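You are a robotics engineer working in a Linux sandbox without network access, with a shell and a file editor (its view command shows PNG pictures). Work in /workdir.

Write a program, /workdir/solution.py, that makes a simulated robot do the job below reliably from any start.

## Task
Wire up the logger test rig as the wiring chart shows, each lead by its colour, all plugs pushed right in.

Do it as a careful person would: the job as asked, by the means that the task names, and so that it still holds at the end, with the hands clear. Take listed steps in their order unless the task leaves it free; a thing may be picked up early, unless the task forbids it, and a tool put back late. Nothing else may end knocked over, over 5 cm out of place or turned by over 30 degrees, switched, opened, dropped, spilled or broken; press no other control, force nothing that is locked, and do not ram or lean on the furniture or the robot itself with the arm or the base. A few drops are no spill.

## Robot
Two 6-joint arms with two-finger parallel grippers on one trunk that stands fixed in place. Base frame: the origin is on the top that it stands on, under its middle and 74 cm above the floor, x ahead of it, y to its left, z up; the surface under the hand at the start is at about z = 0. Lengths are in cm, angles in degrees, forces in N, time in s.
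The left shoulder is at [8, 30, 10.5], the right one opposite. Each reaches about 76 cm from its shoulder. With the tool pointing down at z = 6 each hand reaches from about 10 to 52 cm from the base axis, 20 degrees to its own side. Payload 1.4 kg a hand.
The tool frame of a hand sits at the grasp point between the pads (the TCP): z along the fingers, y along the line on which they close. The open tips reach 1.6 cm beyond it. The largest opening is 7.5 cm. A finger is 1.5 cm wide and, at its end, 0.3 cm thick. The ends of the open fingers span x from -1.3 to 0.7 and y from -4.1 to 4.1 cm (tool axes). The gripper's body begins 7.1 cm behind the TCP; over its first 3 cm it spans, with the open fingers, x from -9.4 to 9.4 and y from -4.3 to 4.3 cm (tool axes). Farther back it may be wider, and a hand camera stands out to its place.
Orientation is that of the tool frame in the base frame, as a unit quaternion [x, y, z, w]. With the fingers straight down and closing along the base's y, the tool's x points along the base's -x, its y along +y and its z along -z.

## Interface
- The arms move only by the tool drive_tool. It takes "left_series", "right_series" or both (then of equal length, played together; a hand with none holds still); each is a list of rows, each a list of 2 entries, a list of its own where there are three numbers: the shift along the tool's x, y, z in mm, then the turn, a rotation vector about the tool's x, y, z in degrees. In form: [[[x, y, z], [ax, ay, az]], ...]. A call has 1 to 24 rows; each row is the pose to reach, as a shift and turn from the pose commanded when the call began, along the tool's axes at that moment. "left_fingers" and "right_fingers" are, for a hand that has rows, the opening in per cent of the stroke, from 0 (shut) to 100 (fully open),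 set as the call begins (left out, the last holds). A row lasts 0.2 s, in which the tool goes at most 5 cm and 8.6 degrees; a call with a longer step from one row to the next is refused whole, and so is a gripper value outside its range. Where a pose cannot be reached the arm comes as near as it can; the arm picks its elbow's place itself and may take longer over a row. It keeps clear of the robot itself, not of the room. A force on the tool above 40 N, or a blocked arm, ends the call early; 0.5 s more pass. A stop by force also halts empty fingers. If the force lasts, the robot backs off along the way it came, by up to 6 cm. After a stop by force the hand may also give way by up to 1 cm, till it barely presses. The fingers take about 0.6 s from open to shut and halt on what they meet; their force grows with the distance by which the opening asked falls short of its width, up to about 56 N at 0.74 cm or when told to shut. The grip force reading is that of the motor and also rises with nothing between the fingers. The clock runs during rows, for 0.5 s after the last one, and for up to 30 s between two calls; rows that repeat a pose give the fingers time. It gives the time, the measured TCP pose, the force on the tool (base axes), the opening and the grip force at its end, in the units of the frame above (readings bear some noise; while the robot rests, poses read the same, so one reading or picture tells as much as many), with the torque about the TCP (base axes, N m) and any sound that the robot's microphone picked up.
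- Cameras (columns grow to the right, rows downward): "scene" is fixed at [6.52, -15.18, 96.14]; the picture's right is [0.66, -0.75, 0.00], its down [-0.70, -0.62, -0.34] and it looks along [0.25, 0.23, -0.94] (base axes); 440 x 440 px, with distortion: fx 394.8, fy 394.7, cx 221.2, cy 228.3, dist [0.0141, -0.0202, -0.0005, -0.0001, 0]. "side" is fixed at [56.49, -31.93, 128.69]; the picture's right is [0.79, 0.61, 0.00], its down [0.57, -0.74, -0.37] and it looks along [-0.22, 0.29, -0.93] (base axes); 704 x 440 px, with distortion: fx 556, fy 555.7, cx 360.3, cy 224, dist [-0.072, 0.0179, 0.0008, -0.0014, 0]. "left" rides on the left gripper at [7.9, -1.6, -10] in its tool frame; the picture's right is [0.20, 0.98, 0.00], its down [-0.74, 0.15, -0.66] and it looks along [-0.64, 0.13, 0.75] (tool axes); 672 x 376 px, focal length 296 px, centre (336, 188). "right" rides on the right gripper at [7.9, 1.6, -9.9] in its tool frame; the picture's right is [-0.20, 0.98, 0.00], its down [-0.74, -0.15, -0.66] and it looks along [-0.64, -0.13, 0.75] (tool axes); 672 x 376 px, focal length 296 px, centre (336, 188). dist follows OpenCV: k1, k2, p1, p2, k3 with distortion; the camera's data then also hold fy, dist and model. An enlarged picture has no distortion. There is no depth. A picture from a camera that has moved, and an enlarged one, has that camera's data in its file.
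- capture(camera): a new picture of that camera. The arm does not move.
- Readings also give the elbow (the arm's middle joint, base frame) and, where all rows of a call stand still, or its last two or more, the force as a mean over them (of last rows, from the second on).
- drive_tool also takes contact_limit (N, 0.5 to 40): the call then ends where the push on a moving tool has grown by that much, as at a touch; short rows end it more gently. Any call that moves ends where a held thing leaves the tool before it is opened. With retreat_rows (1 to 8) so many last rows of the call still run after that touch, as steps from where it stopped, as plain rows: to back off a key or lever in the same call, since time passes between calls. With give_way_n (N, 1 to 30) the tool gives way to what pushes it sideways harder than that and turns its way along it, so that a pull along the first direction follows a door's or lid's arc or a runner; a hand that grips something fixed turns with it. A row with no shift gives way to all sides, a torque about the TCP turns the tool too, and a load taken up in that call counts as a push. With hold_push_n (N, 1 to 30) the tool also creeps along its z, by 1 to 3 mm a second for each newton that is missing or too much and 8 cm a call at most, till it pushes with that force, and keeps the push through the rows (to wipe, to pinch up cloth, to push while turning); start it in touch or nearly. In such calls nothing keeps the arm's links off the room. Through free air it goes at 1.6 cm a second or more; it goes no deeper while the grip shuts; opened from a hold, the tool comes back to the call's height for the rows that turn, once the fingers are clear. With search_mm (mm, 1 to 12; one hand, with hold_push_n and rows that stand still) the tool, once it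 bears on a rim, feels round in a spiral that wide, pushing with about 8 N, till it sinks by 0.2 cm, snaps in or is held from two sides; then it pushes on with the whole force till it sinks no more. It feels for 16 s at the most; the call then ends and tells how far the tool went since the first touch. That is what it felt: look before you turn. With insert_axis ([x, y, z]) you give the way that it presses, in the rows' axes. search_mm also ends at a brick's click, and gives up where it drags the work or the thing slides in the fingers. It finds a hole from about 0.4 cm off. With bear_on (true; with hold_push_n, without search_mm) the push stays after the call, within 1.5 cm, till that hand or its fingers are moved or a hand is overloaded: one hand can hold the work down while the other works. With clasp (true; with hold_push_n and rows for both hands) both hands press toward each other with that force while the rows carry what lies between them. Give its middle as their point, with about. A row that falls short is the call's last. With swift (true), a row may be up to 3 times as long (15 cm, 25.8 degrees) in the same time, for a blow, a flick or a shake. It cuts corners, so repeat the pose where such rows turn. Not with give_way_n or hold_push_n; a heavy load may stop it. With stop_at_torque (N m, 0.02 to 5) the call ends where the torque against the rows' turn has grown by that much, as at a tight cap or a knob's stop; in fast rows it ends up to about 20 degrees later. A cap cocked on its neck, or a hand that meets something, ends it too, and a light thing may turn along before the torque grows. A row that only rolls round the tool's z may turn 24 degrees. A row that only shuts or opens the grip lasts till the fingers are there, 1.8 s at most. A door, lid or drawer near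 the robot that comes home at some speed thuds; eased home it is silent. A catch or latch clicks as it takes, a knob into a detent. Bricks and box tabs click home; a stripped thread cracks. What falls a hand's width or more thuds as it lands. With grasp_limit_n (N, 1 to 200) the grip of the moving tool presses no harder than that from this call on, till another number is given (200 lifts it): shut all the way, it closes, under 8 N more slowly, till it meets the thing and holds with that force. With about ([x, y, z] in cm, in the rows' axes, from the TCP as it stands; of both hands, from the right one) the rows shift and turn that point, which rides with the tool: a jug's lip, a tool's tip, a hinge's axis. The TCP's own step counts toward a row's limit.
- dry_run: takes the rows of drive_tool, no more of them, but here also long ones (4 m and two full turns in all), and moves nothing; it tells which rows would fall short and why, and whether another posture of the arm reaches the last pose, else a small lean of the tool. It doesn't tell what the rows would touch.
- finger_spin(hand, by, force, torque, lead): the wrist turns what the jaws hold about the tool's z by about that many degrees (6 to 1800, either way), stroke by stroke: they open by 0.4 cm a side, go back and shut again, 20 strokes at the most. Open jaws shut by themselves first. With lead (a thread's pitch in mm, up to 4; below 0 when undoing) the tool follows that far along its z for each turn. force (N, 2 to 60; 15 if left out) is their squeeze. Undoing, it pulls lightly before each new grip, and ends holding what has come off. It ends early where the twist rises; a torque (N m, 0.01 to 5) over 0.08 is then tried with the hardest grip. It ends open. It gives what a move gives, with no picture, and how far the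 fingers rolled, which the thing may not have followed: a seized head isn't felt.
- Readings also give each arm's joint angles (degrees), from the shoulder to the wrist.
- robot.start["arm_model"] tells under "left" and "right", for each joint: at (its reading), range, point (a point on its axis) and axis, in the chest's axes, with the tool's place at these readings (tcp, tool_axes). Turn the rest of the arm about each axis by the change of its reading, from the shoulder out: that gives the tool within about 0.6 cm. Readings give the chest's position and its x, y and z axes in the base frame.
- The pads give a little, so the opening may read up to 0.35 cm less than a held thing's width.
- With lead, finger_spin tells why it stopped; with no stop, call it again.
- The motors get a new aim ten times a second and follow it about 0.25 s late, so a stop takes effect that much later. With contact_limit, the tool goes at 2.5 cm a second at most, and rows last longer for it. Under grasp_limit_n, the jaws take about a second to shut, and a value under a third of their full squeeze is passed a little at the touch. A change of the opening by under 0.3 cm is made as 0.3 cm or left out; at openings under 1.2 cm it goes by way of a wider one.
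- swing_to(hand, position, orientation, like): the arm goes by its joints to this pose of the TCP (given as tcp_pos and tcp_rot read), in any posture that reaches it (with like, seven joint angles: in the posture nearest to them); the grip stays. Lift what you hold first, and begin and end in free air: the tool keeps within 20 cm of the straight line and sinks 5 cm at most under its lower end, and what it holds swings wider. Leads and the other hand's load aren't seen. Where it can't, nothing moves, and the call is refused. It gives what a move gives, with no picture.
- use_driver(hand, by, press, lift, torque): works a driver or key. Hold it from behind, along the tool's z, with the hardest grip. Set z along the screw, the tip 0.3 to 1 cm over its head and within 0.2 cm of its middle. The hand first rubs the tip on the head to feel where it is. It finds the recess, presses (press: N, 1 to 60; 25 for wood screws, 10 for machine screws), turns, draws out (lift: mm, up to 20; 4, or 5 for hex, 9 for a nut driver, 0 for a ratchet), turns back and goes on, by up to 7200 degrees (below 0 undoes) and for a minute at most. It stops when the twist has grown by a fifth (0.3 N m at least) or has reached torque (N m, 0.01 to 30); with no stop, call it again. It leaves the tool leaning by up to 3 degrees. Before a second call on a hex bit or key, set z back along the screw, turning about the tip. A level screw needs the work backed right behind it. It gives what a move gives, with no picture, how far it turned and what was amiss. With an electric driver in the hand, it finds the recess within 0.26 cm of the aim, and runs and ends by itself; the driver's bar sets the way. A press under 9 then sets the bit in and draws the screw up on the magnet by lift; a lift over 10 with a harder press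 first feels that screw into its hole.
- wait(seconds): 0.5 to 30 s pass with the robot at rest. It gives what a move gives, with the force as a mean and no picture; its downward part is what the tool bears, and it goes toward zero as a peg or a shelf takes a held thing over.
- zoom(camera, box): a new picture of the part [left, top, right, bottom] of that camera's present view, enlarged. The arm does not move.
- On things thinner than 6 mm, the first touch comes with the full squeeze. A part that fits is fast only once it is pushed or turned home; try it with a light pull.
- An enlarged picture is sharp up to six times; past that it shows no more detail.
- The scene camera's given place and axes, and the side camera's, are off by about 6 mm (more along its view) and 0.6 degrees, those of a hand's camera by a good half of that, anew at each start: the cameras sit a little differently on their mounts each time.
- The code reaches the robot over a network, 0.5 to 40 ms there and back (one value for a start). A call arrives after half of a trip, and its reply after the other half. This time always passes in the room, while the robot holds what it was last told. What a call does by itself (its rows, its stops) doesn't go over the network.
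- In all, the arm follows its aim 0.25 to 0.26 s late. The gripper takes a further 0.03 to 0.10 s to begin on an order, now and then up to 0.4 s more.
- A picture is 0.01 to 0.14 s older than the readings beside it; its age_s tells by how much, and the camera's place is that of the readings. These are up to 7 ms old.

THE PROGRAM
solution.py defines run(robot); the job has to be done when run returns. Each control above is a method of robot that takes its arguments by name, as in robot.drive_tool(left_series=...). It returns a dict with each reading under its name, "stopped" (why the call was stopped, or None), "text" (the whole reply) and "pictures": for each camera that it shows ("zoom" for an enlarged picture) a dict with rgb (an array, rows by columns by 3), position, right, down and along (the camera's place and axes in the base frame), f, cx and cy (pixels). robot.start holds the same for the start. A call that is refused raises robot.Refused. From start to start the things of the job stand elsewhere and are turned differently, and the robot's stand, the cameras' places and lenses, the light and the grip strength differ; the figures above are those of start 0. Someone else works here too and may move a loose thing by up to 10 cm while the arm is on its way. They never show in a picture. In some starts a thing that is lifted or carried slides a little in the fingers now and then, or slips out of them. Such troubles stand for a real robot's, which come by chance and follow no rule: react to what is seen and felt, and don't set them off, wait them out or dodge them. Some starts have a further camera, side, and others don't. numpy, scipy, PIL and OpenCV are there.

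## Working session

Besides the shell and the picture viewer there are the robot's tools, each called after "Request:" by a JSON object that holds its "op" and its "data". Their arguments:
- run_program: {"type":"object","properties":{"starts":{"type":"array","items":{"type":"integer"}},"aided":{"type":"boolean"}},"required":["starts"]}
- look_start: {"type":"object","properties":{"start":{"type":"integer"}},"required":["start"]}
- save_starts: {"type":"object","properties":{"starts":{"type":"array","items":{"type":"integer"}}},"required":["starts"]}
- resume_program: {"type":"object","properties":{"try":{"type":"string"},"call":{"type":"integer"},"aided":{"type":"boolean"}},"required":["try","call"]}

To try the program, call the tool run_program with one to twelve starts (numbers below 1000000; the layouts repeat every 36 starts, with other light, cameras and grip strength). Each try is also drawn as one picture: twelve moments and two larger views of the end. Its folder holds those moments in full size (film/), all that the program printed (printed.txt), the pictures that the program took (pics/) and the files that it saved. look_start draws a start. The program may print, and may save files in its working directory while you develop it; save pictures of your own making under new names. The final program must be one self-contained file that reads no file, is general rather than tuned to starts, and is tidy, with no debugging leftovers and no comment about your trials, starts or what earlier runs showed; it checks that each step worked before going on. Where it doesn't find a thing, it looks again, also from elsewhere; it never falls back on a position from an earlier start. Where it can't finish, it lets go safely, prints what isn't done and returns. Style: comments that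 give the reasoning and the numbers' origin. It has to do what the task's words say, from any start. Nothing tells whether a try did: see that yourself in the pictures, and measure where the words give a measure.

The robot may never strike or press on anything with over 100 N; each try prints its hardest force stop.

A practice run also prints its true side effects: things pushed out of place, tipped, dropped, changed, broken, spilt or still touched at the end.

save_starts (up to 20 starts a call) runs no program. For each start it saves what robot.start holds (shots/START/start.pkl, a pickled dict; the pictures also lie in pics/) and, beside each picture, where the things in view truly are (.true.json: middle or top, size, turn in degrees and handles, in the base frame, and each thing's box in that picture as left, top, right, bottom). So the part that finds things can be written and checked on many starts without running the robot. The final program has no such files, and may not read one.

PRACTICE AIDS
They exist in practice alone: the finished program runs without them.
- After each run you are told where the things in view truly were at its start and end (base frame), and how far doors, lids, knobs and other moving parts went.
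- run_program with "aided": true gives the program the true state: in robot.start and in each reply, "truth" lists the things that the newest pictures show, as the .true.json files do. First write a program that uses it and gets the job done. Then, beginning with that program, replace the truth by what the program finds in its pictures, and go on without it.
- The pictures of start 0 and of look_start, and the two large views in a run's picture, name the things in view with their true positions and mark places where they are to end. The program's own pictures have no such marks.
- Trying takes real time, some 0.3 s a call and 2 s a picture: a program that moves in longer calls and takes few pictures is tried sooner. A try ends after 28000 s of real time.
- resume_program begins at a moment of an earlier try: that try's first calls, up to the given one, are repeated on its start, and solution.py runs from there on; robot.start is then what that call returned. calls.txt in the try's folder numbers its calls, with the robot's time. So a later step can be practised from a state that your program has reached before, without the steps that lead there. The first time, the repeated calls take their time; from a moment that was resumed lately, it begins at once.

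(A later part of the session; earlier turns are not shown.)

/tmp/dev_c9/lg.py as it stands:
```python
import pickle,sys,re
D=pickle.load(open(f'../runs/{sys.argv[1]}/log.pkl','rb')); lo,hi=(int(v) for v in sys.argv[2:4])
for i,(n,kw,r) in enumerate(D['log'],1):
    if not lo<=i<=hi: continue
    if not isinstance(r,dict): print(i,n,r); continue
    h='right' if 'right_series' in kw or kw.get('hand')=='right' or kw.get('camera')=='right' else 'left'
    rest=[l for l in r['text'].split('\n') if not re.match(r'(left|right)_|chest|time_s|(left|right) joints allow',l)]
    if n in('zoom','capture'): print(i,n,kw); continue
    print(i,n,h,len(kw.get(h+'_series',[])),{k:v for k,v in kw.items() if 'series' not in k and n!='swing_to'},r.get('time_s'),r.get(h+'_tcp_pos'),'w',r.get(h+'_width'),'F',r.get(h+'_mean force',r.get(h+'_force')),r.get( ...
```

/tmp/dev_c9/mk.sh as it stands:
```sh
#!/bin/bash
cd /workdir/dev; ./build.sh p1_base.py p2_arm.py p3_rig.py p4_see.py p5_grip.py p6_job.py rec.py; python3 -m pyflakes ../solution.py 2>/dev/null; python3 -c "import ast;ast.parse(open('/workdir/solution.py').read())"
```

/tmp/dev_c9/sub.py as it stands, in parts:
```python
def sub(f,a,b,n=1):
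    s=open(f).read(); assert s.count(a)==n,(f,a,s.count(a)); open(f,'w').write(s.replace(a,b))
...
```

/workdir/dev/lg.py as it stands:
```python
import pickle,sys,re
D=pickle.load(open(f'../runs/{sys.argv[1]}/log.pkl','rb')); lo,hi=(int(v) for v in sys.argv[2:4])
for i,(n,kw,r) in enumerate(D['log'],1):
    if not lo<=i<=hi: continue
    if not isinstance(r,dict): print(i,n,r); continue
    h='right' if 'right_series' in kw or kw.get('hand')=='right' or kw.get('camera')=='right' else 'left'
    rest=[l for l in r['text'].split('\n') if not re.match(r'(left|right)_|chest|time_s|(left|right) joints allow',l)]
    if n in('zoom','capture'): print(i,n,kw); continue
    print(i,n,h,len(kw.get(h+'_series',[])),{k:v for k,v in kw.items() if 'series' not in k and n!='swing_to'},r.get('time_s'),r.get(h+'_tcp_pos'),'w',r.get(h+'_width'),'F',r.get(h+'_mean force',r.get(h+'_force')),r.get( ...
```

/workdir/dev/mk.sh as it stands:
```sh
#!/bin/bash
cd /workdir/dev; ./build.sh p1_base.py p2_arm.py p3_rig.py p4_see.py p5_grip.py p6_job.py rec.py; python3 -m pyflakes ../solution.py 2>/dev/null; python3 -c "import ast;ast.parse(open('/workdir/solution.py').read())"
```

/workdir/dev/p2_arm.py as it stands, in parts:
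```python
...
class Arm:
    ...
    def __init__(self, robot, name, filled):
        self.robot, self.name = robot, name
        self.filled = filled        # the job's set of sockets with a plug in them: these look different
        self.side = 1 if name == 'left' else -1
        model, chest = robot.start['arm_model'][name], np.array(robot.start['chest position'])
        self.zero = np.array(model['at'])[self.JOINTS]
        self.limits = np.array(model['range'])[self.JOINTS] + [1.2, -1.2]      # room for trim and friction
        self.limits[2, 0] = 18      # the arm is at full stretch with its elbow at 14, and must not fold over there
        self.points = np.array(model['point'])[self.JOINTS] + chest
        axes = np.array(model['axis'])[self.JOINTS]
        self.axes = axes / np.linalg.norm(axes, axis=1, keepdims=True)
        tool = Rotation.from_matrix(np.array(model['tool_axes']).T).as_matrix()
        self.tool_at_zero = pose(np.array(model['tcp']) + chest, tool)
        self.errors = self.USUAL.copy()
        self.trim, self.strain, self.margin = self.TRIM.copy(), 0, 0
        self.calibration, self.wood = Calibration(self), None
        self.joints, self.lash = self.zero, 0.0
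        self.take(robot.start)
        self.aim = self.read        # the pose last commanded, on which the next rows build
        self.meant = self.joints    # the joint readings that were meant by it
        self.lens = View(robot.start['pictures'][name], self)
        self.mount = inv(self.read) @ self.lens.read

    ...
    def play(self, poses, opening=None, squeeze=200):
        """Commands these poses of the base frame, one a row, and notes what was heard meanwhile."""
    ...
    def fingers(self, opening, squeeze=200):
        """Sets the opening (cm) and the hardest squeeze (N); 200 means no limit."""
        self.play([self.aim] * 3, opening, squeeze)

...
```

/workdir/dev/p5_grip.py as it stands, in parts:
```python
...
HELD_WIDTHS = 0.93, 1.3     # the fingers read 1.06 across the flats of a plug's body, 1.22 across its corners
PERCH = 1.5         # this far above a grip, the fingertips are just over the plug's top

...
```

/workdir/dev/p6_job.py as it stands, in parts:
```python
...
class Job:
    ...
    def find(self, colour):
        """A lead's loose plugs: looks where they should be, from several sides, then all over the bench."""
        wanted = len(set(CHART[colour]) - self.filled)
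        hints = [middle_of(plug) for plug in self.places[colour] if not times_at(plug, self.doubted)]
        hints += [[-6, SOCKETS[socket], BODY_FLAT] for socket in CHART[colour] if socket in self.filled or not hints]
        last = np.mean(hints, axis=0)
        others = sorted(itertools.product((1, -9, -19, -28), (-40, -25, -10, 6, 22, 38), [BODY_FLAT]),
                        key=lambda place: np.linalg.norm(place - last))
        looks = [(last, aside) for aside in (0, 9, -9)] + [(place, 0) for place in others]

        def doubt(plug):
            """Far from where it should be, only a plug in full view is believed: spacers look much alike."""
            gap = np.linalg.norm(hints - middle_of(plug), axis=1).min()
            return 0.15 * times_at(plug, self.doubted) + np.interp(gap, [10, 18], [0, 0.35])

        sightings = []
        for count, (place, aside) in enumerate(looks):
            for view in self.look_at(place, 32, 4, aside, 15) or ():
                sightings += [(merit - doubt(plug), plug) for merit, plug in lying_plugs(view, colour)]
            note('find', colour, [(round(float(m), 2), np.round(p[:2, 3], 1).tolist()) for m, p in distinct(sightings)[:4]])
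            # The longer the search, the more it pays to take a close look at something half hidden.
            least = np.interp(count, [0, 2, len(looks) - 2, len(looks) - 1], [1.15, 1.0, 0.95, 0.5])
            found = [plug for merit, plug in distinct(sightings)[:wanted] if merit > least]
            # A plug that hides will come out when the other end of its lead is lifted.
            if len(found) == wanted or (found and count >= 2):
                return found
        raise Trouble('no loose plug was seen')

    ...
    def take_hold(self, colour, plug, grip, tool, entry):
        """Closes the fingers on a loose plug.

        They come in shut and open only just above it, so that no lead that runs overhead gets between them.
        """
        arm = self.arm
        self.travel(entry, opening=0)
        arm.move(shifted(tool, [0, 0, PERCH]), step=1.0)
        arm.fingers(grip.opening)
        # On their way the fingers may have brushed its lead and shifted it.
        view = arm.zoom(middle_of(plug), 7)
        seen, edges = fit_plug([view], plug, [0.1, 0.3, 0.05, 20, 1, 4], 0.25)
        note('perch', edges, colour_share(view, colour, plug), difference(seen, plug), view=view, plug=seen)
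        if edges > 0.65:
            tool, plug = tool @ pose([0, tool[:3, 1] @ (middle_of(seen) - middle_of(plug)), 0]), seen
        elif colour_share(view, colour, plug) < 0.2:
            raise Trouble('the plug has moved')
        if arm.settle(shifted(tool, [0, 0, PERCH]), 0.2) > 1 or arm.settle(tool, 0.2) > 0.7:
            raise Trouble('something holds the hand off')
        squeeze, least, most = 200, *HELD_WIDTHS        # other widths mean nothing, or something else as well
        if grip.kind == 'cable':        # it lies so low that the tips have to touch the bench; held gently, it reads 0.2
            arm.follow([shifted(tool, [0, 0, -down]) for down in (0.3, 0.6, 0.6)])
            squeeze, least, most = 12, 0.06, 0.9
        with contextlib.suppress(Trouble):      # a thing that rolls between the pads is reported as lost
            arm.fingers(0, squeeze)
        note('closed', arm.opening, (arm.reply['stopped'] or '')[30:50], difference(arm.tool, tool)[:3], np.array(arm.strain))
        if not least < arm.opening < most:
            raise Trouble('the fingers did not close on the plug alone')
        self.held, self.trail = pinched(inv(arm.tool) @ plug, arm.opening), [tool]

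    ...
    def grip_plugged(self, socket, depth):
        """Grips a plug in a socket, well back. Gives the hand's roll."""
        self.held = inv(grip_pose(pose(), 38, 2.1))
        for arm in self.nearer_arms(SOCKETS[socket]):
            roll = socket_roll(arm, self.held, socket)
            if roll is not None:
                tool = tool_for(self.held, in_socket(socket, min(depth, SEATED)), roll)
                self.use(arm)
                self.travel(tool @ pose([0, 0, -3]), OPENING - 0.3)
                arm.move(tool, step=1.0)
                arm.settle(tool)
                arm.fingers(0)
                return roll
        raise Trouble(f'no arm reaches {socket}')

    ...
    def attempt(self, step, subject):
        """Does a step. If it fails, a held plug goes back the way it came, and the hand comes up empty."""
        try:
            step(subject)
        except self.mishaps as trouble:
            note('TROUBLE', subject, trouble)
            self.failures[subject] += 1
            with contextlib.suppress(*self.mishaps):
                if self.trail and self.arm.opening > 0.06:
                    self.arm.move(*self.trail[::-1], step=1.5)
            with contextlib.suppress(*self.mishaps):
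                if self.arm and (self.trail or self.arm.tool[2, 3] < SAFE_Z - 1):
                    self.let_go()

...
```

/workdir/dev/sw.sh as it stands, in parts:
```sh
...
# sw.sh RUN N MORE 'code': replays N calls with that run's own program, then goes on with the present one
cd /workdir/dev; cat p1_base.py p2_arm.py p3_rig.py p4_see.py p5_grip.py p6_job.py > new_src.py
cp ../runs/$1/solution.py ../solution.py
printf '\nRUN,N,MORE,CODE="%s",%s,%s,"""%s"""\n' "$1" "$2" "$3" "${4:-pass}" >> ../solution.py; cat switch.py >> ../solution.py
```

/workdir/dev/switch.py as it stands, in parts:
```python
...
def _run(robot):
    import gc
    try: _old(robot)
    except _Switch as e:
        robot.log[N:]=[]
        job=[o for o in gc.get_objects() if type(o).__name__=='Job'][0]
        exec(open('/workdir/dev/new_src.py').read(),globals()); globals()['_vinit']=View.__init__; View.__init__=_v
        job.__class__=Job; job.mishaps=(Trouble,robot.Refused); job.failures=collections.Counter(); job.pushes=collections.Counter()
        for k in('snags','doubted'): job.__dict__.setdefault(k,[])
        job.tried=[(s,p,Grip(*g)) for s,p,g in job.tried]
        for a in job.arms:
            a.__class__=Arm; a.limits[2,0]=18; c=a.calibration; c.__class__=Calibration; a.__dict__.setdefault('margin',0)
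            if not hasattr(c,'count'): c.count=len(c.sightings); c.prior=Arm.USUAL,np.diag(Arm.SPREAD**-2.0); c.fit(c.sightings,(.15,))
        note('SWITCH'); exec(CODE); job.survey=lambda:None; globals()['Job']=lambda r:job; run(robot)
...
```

```bash
cd /workdir/dev; awk '$1>=955 && $1<=1005' ../runs/043_start187/notes.txt | sed -e 's/  */ /g; s/\[ /[/g; s/ \]/]/g' | cut -c1-125; python3 lg.py 043_start187 976 986 | cut -c1-150; python3 L.py 043_start187 3 0.62 685,688,691,964,970,980 
```

```text
957 find green [(1.25, [-13.2, -19.1]), (1.14, [-12.9, -20.5]), (0.98, [-17.4, -19.0]), (0.63, [-20.7, -46.5])]
960 find green [(1.28, [-13.2, -19.1]), (1.14, [-12.9, -20.5]), (1.02, [-17.8, -18.8]), (0.66, [-19.6, -40.1])]
972 study green [-14.5 -19. 0.6] -3.81 0.01 0.89 0.91
972 way True 0.27 [0. 0. 0.] [0.03 0.43 1.]
972 plan LOGGER TX left plugging [35. 2.1 0. -16. 2.05] 0 cost 2.04 2.92
977 perch 0.93 1.00 [-0.03 -0.05 -0. -0.68 0.14 -0.28]
984 closed 0.00 the force on the too [0.26 -0.72 0.87] [-0.04 1.54 0.64 1.13 -0.23 -0.11]
984 TROUBLE green the fingers did not close on the plug alone
990 find green [(1.37, [-13.1, -19.5]), (1.18, [-12.8, -21.1]), (1.02, [-17.5, -19.1]), (0.67, [-22.3, -40.7])]
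1002 study green [-14.37 -19.38 0.62] -8.06 0.01 0.88 1.00
1002 way True 0.02 [0. 0. 0.] [-0.52 0.53 1.]
1002 plan LOGGER TX left plugging [35. 1.8 0. -8. 2.05] 0 cost 2.93 3.41
976 drive_tool left 3 {'left_fingers': 27.333333333333332, 'grasp_limit_n': 200} 1025.8 [30.79, -6.71, 3.95] w 2.02 F [0.19, 0.48, 0.97]   
977 zoom {'camera': 'left', 'box': [274, 90, 411, 167]}
978 drive_tool left 2 {} 1026.8 [30.76, -6.69, 3.84] w 2.02 F [-0.1, 1.3, 0.3]   
979 drive_tool left 4 {} 1028.2 [30.88, -6.9, 2.86] w 2.02 F [0.0, 0.4, 0.7]   
980 drive_tool left 2 {} 1029.1 [30.82, -6.91, 2.82] w 2.02 F [-0.4, 1.0, 2.2]   
981 drive_tool left 2 {} 1030.0 [30.9, -6.89, 2.8] w 2.02 F [-0.7, 0.9, 4.2]   
982 drive_tool left 2 {} 1031.0 [30.91, -6.88, 2.76] w 2.02 F [-0.8, 1.0, 4.6]   
983 drive_tool left 2 {} 1031.9 [30.88, -6.9, 2.76] w 2.02 F [-0.7, 1.9, 5.0]   
984 drive_tool left 3 {'left_fingers': 0.0, 'grasp_limit_n': 200} 1032.7 [30.99, -7.41, 3.23] w 0.0 F [-1.99, 2.41, 7.81]  stopped in row 1 (left hand
985 drive_tool left 3 {'left_fingers': 30.66666666666667, 'grasp_limit_n': 200} 1034.5 [31.03, -7.99, 3.68] w 2.3 F [0.43, -0.71, 0.85]   ['stops so f
986 drive_tool left 7 {} 1036.4 [27.87, -6.34, 7.07] w 2.3 F [1.3, -1.9, 0.0]   ['stops so far: 1, the hardest at 40 N']
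```

View /workdir/dev/v/a.png

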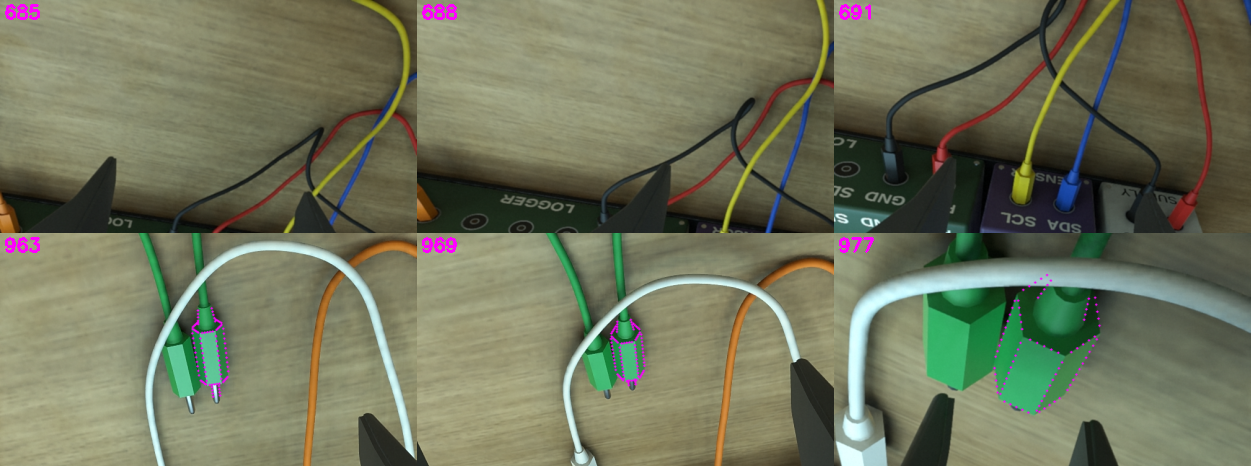

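```bash
cd /workdir/dev; cat > t_fs.py <<'E'
import pickle,glob,re,sys
for d in sorted(glob.glob('../runs/0[234]*_start*')):
    if int(d.split('/')[-1][:3])<25: continue
    try: calls=open(d+'/printed.txt').read()
    except Exception: continue
    try: D=pickle.load(open(d+'/log.pkl','rb'))['log']
    except Exception: continue
    for i,(n,k,r) in enumerate(D):
        if isinstance(r,dict) and r.get('stopped') and 'force on the tool' in r['stopped']:
            h='left' if 'left_series' in k else 'right'
            prev=[q for _,_,q in D[:i] if isinstance(q,dict) and h+'_width' in q][-1]
            print(d[-12:],i+1,re.search(r'row \d+',r['stopped']).group(),re.search(r'at \d+ N',r['stopped']).group(),'rows',len(k[h+'_series']),{a:round(b,1) for a,b in k.items() if 'series' not in a},'w',prev[h+'_width'],'->',r[h+'_width'],'F',prev[h+'_force'],'z',prev[h+'_tcp_pos'][2],r[h+'_tcp_pos'][2])
E
python3 t_fs.py; python3 lg.py 043_start187 984 984 >/dev/null; python3 - <<'E'
import pickle
D=pickle.load(open('../runs/043_start187/log.pkl','rb'))['log']
print(D[983][2]['stopped'])
E
```

```text
/028_start17 775 row 1 at 40 N rows 3 {'left_fingers': 0.0, 'grasp_limit_n': 12} w 2.21 -> 1.81 F [-9.2, 5.1, 16.4] z 2.53 2.52
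/030_start53 687 row 3 at 95 N rows 3 {} w 1.2 -> 0.0 F [1.2, -0.2, -1.9] z 8.35 9.64
/033_start53 687 row 3 at 95 N rows 3 {} w 1.2 -> 0.0 F [1.2, -0.2, -1.9] z 8.35 9.64
034_start103 809 row 1 at 40 N rows 3 {'left_fingers': 0.0, 'grasp_limit_n': 12} w 1.99 -> 1.72 F [-4.7, 1.5, 7.6] z 2.0 1.99
/034_start79 1015 row 9 at 53 N rows 24 {} w 2.28 -> 2.25 F [0.0, 1.2, -0.1] z 10.86 2.28
/039_start17 775 row 1 at 40 N rows 3 {'left_fingers': 0.0, 'grasp_limit_n': 12} w 2.21 -> 1.81 F [-9.2, 5.1, 16.4] z 2.53 2.52
/042_start79 983 row 3 at 40 N rows 3 {} w 1.23 -> 0.0 F [-0.3, -0.8, -4.4] z 33.71 34.69
043_start187 984 row 1 at 40 N rows 3 {'left_fingers': 0.0, 'grasp_limit_n': 200} w 2.02 -> 0.0 F [-0.7, 1.9, 5.0] z 2.76 3.23
stopped in row 1 (left hand): the force on the tool passed its limit at 40 N (the readings are from after the stop); the commanded pose is now the measured one
```

```bash
cd /workdir/dev; python3 lg.py 030_start53 672 689 | cut -c1-150; awk '$1>=655 && $1<=690' ../runs/030_start53/notes.txt | sed -e 's/  */ /g; s/\[ /[/g; s/ \]/]/g' | cut -c1-110; cat > x12.py <<'E'
import pickle
RUN,N,END,ASK='030_start53',686,688,0.35
def run(robot):
    D=pickle.load(open('/workdir/runs/%s/log.pkl'%RUN,'rb'))['log']
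    for i in range(N,END):
        n,k,_=D[i]; k=dict(k)
        if i==N: k['left_fingers']=ASK/7.5*100
        r=getattr(robot,n)(**k)
        if 'left_width' in r: print(i+1,r['left_tcp_pos'],r['left_width'],r['left_gripper_force'],r['left_force'],(r['stopped'] or '')[:80])
        if r.get('stopped'): break
E
cp x12.py ../solution.py
```

```text
672 zoom {'camera': 'left', 'box': [321, 47, 526, 162]}
673 drive_tool left 9 {'left_fingers': 0.0, 'grasp_limit_n': 200} 705.9 [23.71, 14.73, 10.9] w 0.0 F [0.8, -1.3, -0.6]   
674 drive_tool left 13 {} 709.1 [32.26, 14.98, 3.52] w 0.0 F [-0.3, -0.6, 0.8]   
675 drive_tool left 3 {'left_fingers': 34.66666666666667, 'grasp_limit_n': 200} 710.4 [32.27, 14.97, 3.46] w 2.6 F [-0.08, -0.38, 0.49]   
676 zoom {'camera': 'left', 'box': [259, 81, 398, 159]}
677 drive_tool left 2 {} 711.4 [32.0, 14.81, 3.57] w 2.6 F [1.1, -1.2, -0.6]   
678 drive_tool left 2 {} 712.3 [32.29, 14.95, 3.61] w 2.6 F [-1.4, 1.0, -0.5]   
679 drive_tool left 2 {} 713.3 [32.13, 14.77, 3.6] w 2.6 F [0.6, 0.6, -0.6]   
680 drive_tool left 5 {} 714.8 [32.17, 14.78, 2.13] w 2.6 F [-0.9, 0.6, 1.0]   
681 drive_tool left 3 {'left_fingers': 0.0, 'grasp_limit_n': 200} 716.1 [32.14, 14.82, 2.07] w 1.2 F [0.17, 0.26, 1.29]   
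682 drive_tool left 3 {} 717.4 [30.64, 14.71, 2.53] w 1.2 F [0.8, -0.3, 0.0]   
683 drive_tool left 3 {} 718.5 [28.96, 14.77, 4.04] w 1.2 F [0.8, 0.1, -1.1]   
684 drive_tool left 3 {} 719.6 [27.26, 14.73, 5.36] w 1.2 F [0.7, 0.2, -1.4]   
685 drive_tool left 3 {} 720.8 [25.47, 14.76, 6.77] w 1.2 F [0.1, -0.3, -1.9]   
686 drive_tool left 3 {} 721.9 [24.18, 14.64, 8.35] w 1.2 F [1.2, -0.2, -1.9]   
687 drive_tool left 3 {} 723.1 [22.92, 14.92, 9.64] w 0.0 F [-0.1, 1.0, -0.4]  stopped in row 3 (left hand): the force on the tool passed its limit at
688 drive_tool left 3 {'left_fingers': 30.66666666666667, 'grasp_limit_n': 200} 724.4 [22.89, 14.91, 9.62] w 2.3 F [0.02, -0.07, 0.03]   ['stops so fa
689 drive_tool left 7 {} 726.3 [19.23, 14.45, 13.0] w 2.3 F [0.6, 0.5, -1.2]   ['stops so far: 1, the hardest at 95 N']
657 inspect LOGGER GND 1.31 0.79 0.98
660 find yellow [(1.51, [-4.6, 17.2]), (1.37, [-4.7, 13.3])]
672 study yellow [-5.9 17.34 0.57] -1.91 0.02 0.92 1.00
672 way 0.82 [0. 0. 0.] [-1.09 0.03 1.]
672 plan SENSOR SCL left plugging [42. 2.1 0. 8. 2.6] 0 cost 1.55 2.47
676 perch 0.94 1.00 [-0.06 0.02 0.04 0.4 0.34 0.16]
681 closed 1.20 [0.03 0.02 0.] 0
681 way 0.60 [-1.48 0.05 0.] [-1.09 0.03 1.]
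687 TROUBLE yellow stopped in row 3 (left hand): the force on the tool passed its limit at 95 N (the readings 
```

Request:
{"op": "resume_program", "data": {"try": "030_start53", "call": 686, "aided": true}}

```text
start 53: the program ran to its end; ended at 725 s after 2 calls; force stops 0; side effects: none; picture: runs/044_start53/film.png
truly, at the start (base frame, cm): red patch lead middle [19.0, 18.0, 0.3]; red patch plug middle [28.7, 22.8, 0.6], turned -71.0 degrees; red patch plug middle [29.0, 19.3, 0.6], turned -73.0 degrees; black patch lead middle [20.9, 1.3, 0.3]; black patch plug middle [29.9, 6.8, 0.6], turned -65.0 degrees; black patch plug middle [30.6, 4.1, 0.6], turned -63.0 degrees; blue patch lead middle [34.8, 34.9, 0.3]; blue patch plug middle [45.1, 36.9, 0.6], turned -90.0 degrees; blue patch plug middle [45.1, 32.9, 0.6], turned -90.0 degrees; yellow patch lead middle [23.9, 13.4, 0.4]; yellow patch plug middle [34.1, 15.4, 0.6], turned -90.0 degrees; yellow patch plug middle [34.1, 11.4, 0.6], turned -90.0 degrees; green patch lead middle [23.9, -28.6, 0.3]; green patch plug middle [32.4, -22.4, 0.6], turned -65.0 degrees; green patch plug middle [34.1, -26.1, 0.6], turned -65.0 degrees; orange patch lead middle [23.8, -3.4, 0.3]
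truly, at the end (base frame, cm): red patch lead middle [29.8, 17.2, 2.6]; red patch plug middle [38.4, 26.8, 4.6], turned -87.0 degrees; red patch plug middle [38.9, 8.5, 4.6], turned -89.0 degrees; black patch lead middle [35.4, 10.6, 4.3]; black patch plug middle [39.0, 5.0, 4.6], turned -87.0 degrees; black patch plug middle [38.5, 23.4, 4.6], turned -87.0 degrees; blue patch lead middle [34.8, 34.9, 0.3]; blue patch plug middle [45.1, 36.9, 0.6], turned -90.0 degrees; blue patch plug middle [45.1, 32.9, 0.6], turned -90.0 degrees; yellow patch lead middle [23.6, 10.6, 0.3]; yellow patch plug middle [33.3, 14.6, 0.6], turned -77.0 degrees; yellow patch plug middle [33.9, 11.4, 0.6], turned -79.0 degrees; green patch lead middle [30.3, -14.6, 3.0]; green patch plug middle [39.3, -5.2, 4.6], turned -88.0 degrees; green patch plug middle [39.8, -21.2, 4.6], turned -88.0 degrees; orange patch lead middle [35.3, -7.1, 4.3]
687 [23.73, 14.39, 10.22] 1.2 58.2 [6.5, -0.9, -3.4] 
688 [22.52, 14.84, 9.67] 2.3 0.1 [0.1, -0.5, -0.9]
```

```bash
cd /workdir/dev; python3 - <<'E'
from sub import *
sub('p5_grip.py','''PERCH = 1.5 ''','''FIRM = 0.3          # gives a plug the full squeeze, but the fingers do not slam shut if it slips out
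PERCH = 1.5 ''')
sub('p6_job.py','''        squeeze, least, most = 200, *HELD_WIDTHS        # other widths mean nothing, or something else as well
''','''        closing, (least, most) = (FIRM, 200), HELD_WIDTHS       # other widths mean nothing, or something else as well
''')
sub('p6_job.py','squeeze, least, most = 12, 0.06, 0.9','closing, least, most = (0, 12), 0.06, 0.9')
sub('p6_job.py','arm.fingers(0, squeeze)','arm.fingers(*closing)')
sub('p6_job.py','''                arm.fingers(0)
''','''                arm.fingers(FIRM)
''')
sub('p6_job.py','if self.trail and self.arm.opening > 0.06:','if self.trail and self.arm.opening > self.arm.asked + 0.06:')
sub('p2_arm.py','''        self.play([self.aim] * 3, opening, squeeze)''','''        self.asked = opening
        self.play([self.aim] * 3, opening, squeeze)''')
sub('p2_arm.py','''        self.meant = self.joints    # the joint readings that were meant by it
''','''        self.meant = self.joints    # the joint readings that were meant by it
        self.asked = self.opening   # the opening last given to `fingers`
''')
sub('switch.py',"a.__dict__.setdefault('margin',0)","a.__dict__.setdefault('margin',0); a.asked=a.opening")
sub('p6_job.py','''        looks = [(last, aside) for aside in (0, 9, -9)] + [(place, 0) for place in others]
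''','''        near = [(last, 0), *((hint, 0) for hint in hints if np.linalg.norm(hint - last) > 8), (last, 9), (last, -9)]
        looks = near + [(place, 0) for place in others]
''')
sub('p6_job.py','[0, 2, len(looks) - 2, len(looks) - 1], [1.15, 1.0, 0.95, 0.5])','[0, len(near) - 1, len(looks) - 2, len(looks) - 1], [1.2, 1.05, 0.95, 0.5])')
sub('p6_job.py','(found and count >= 2)','(found and count >= len(near) - 1)')
E
cat > t_fd.py <<'E'
# merits of accepted finds vs. whether study confirmed them
import glob,re,ast
import numpy as np
ok=[];bad=[]
for d in sorted(glob.glob('../runs/0[34][3-5]_start*')+glob.glob('../runs/02[89]_start*')):
    try: L=open(d+'/notes.txt').read().split('\n')
    except Exception: continue
    last=None
    for i,l in enumerate(L):
        if ' find ' in l: last=ast.literal_eval(l[l.index('['):])
        if ' study ' in l and last:
            good=not('not where' in L[i+1]); p=np.array(l[l.index('[')+1:l.index(']')].split(),float)[:2]
            m=min(last,key=lambda s:np.linalg.norm(np.array(s[1])-p))[0]
            (ok if good else bad).append(m)
b=[0,.9,1,1.05,1.1,1.15,1.2,1.25,1.3,1.4,2]
print(b);print(np.histogram(ok,b)[0]);print(np.histogram(bad,b)[0])
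E
python3 t_fd.py
```

```text
Traceback (most recent call last):
  File "/workdir/dev/t_fd.py", line 10, in <module>
    if ' find ' in l: last=ast.literal_eval(l[l.index('['):])
                                              ~~~~~~~^^^^^
ValueError: substring not found
```

```bash
cd /workdir/dev; sed -i "s/if ' find ' in l:/if l.split()[1:2]==['find']:/" t_fd.py; python3 t_fd.py
```

```text
[0, 0.9, 1, 1.05, 1.1, 1.15, 1.2, 1.25, 1.3, 1.4, 2]
[  5   5   4   2   6   3  10  17  74 897]
[26 16 11 19 14 10  2  0  1  0]
```

```bash
cd /workdir/dev; ./mk.sh; mkdir -p old/c12; cp p?_*.py old/c12/
```

```text
(no output)
```

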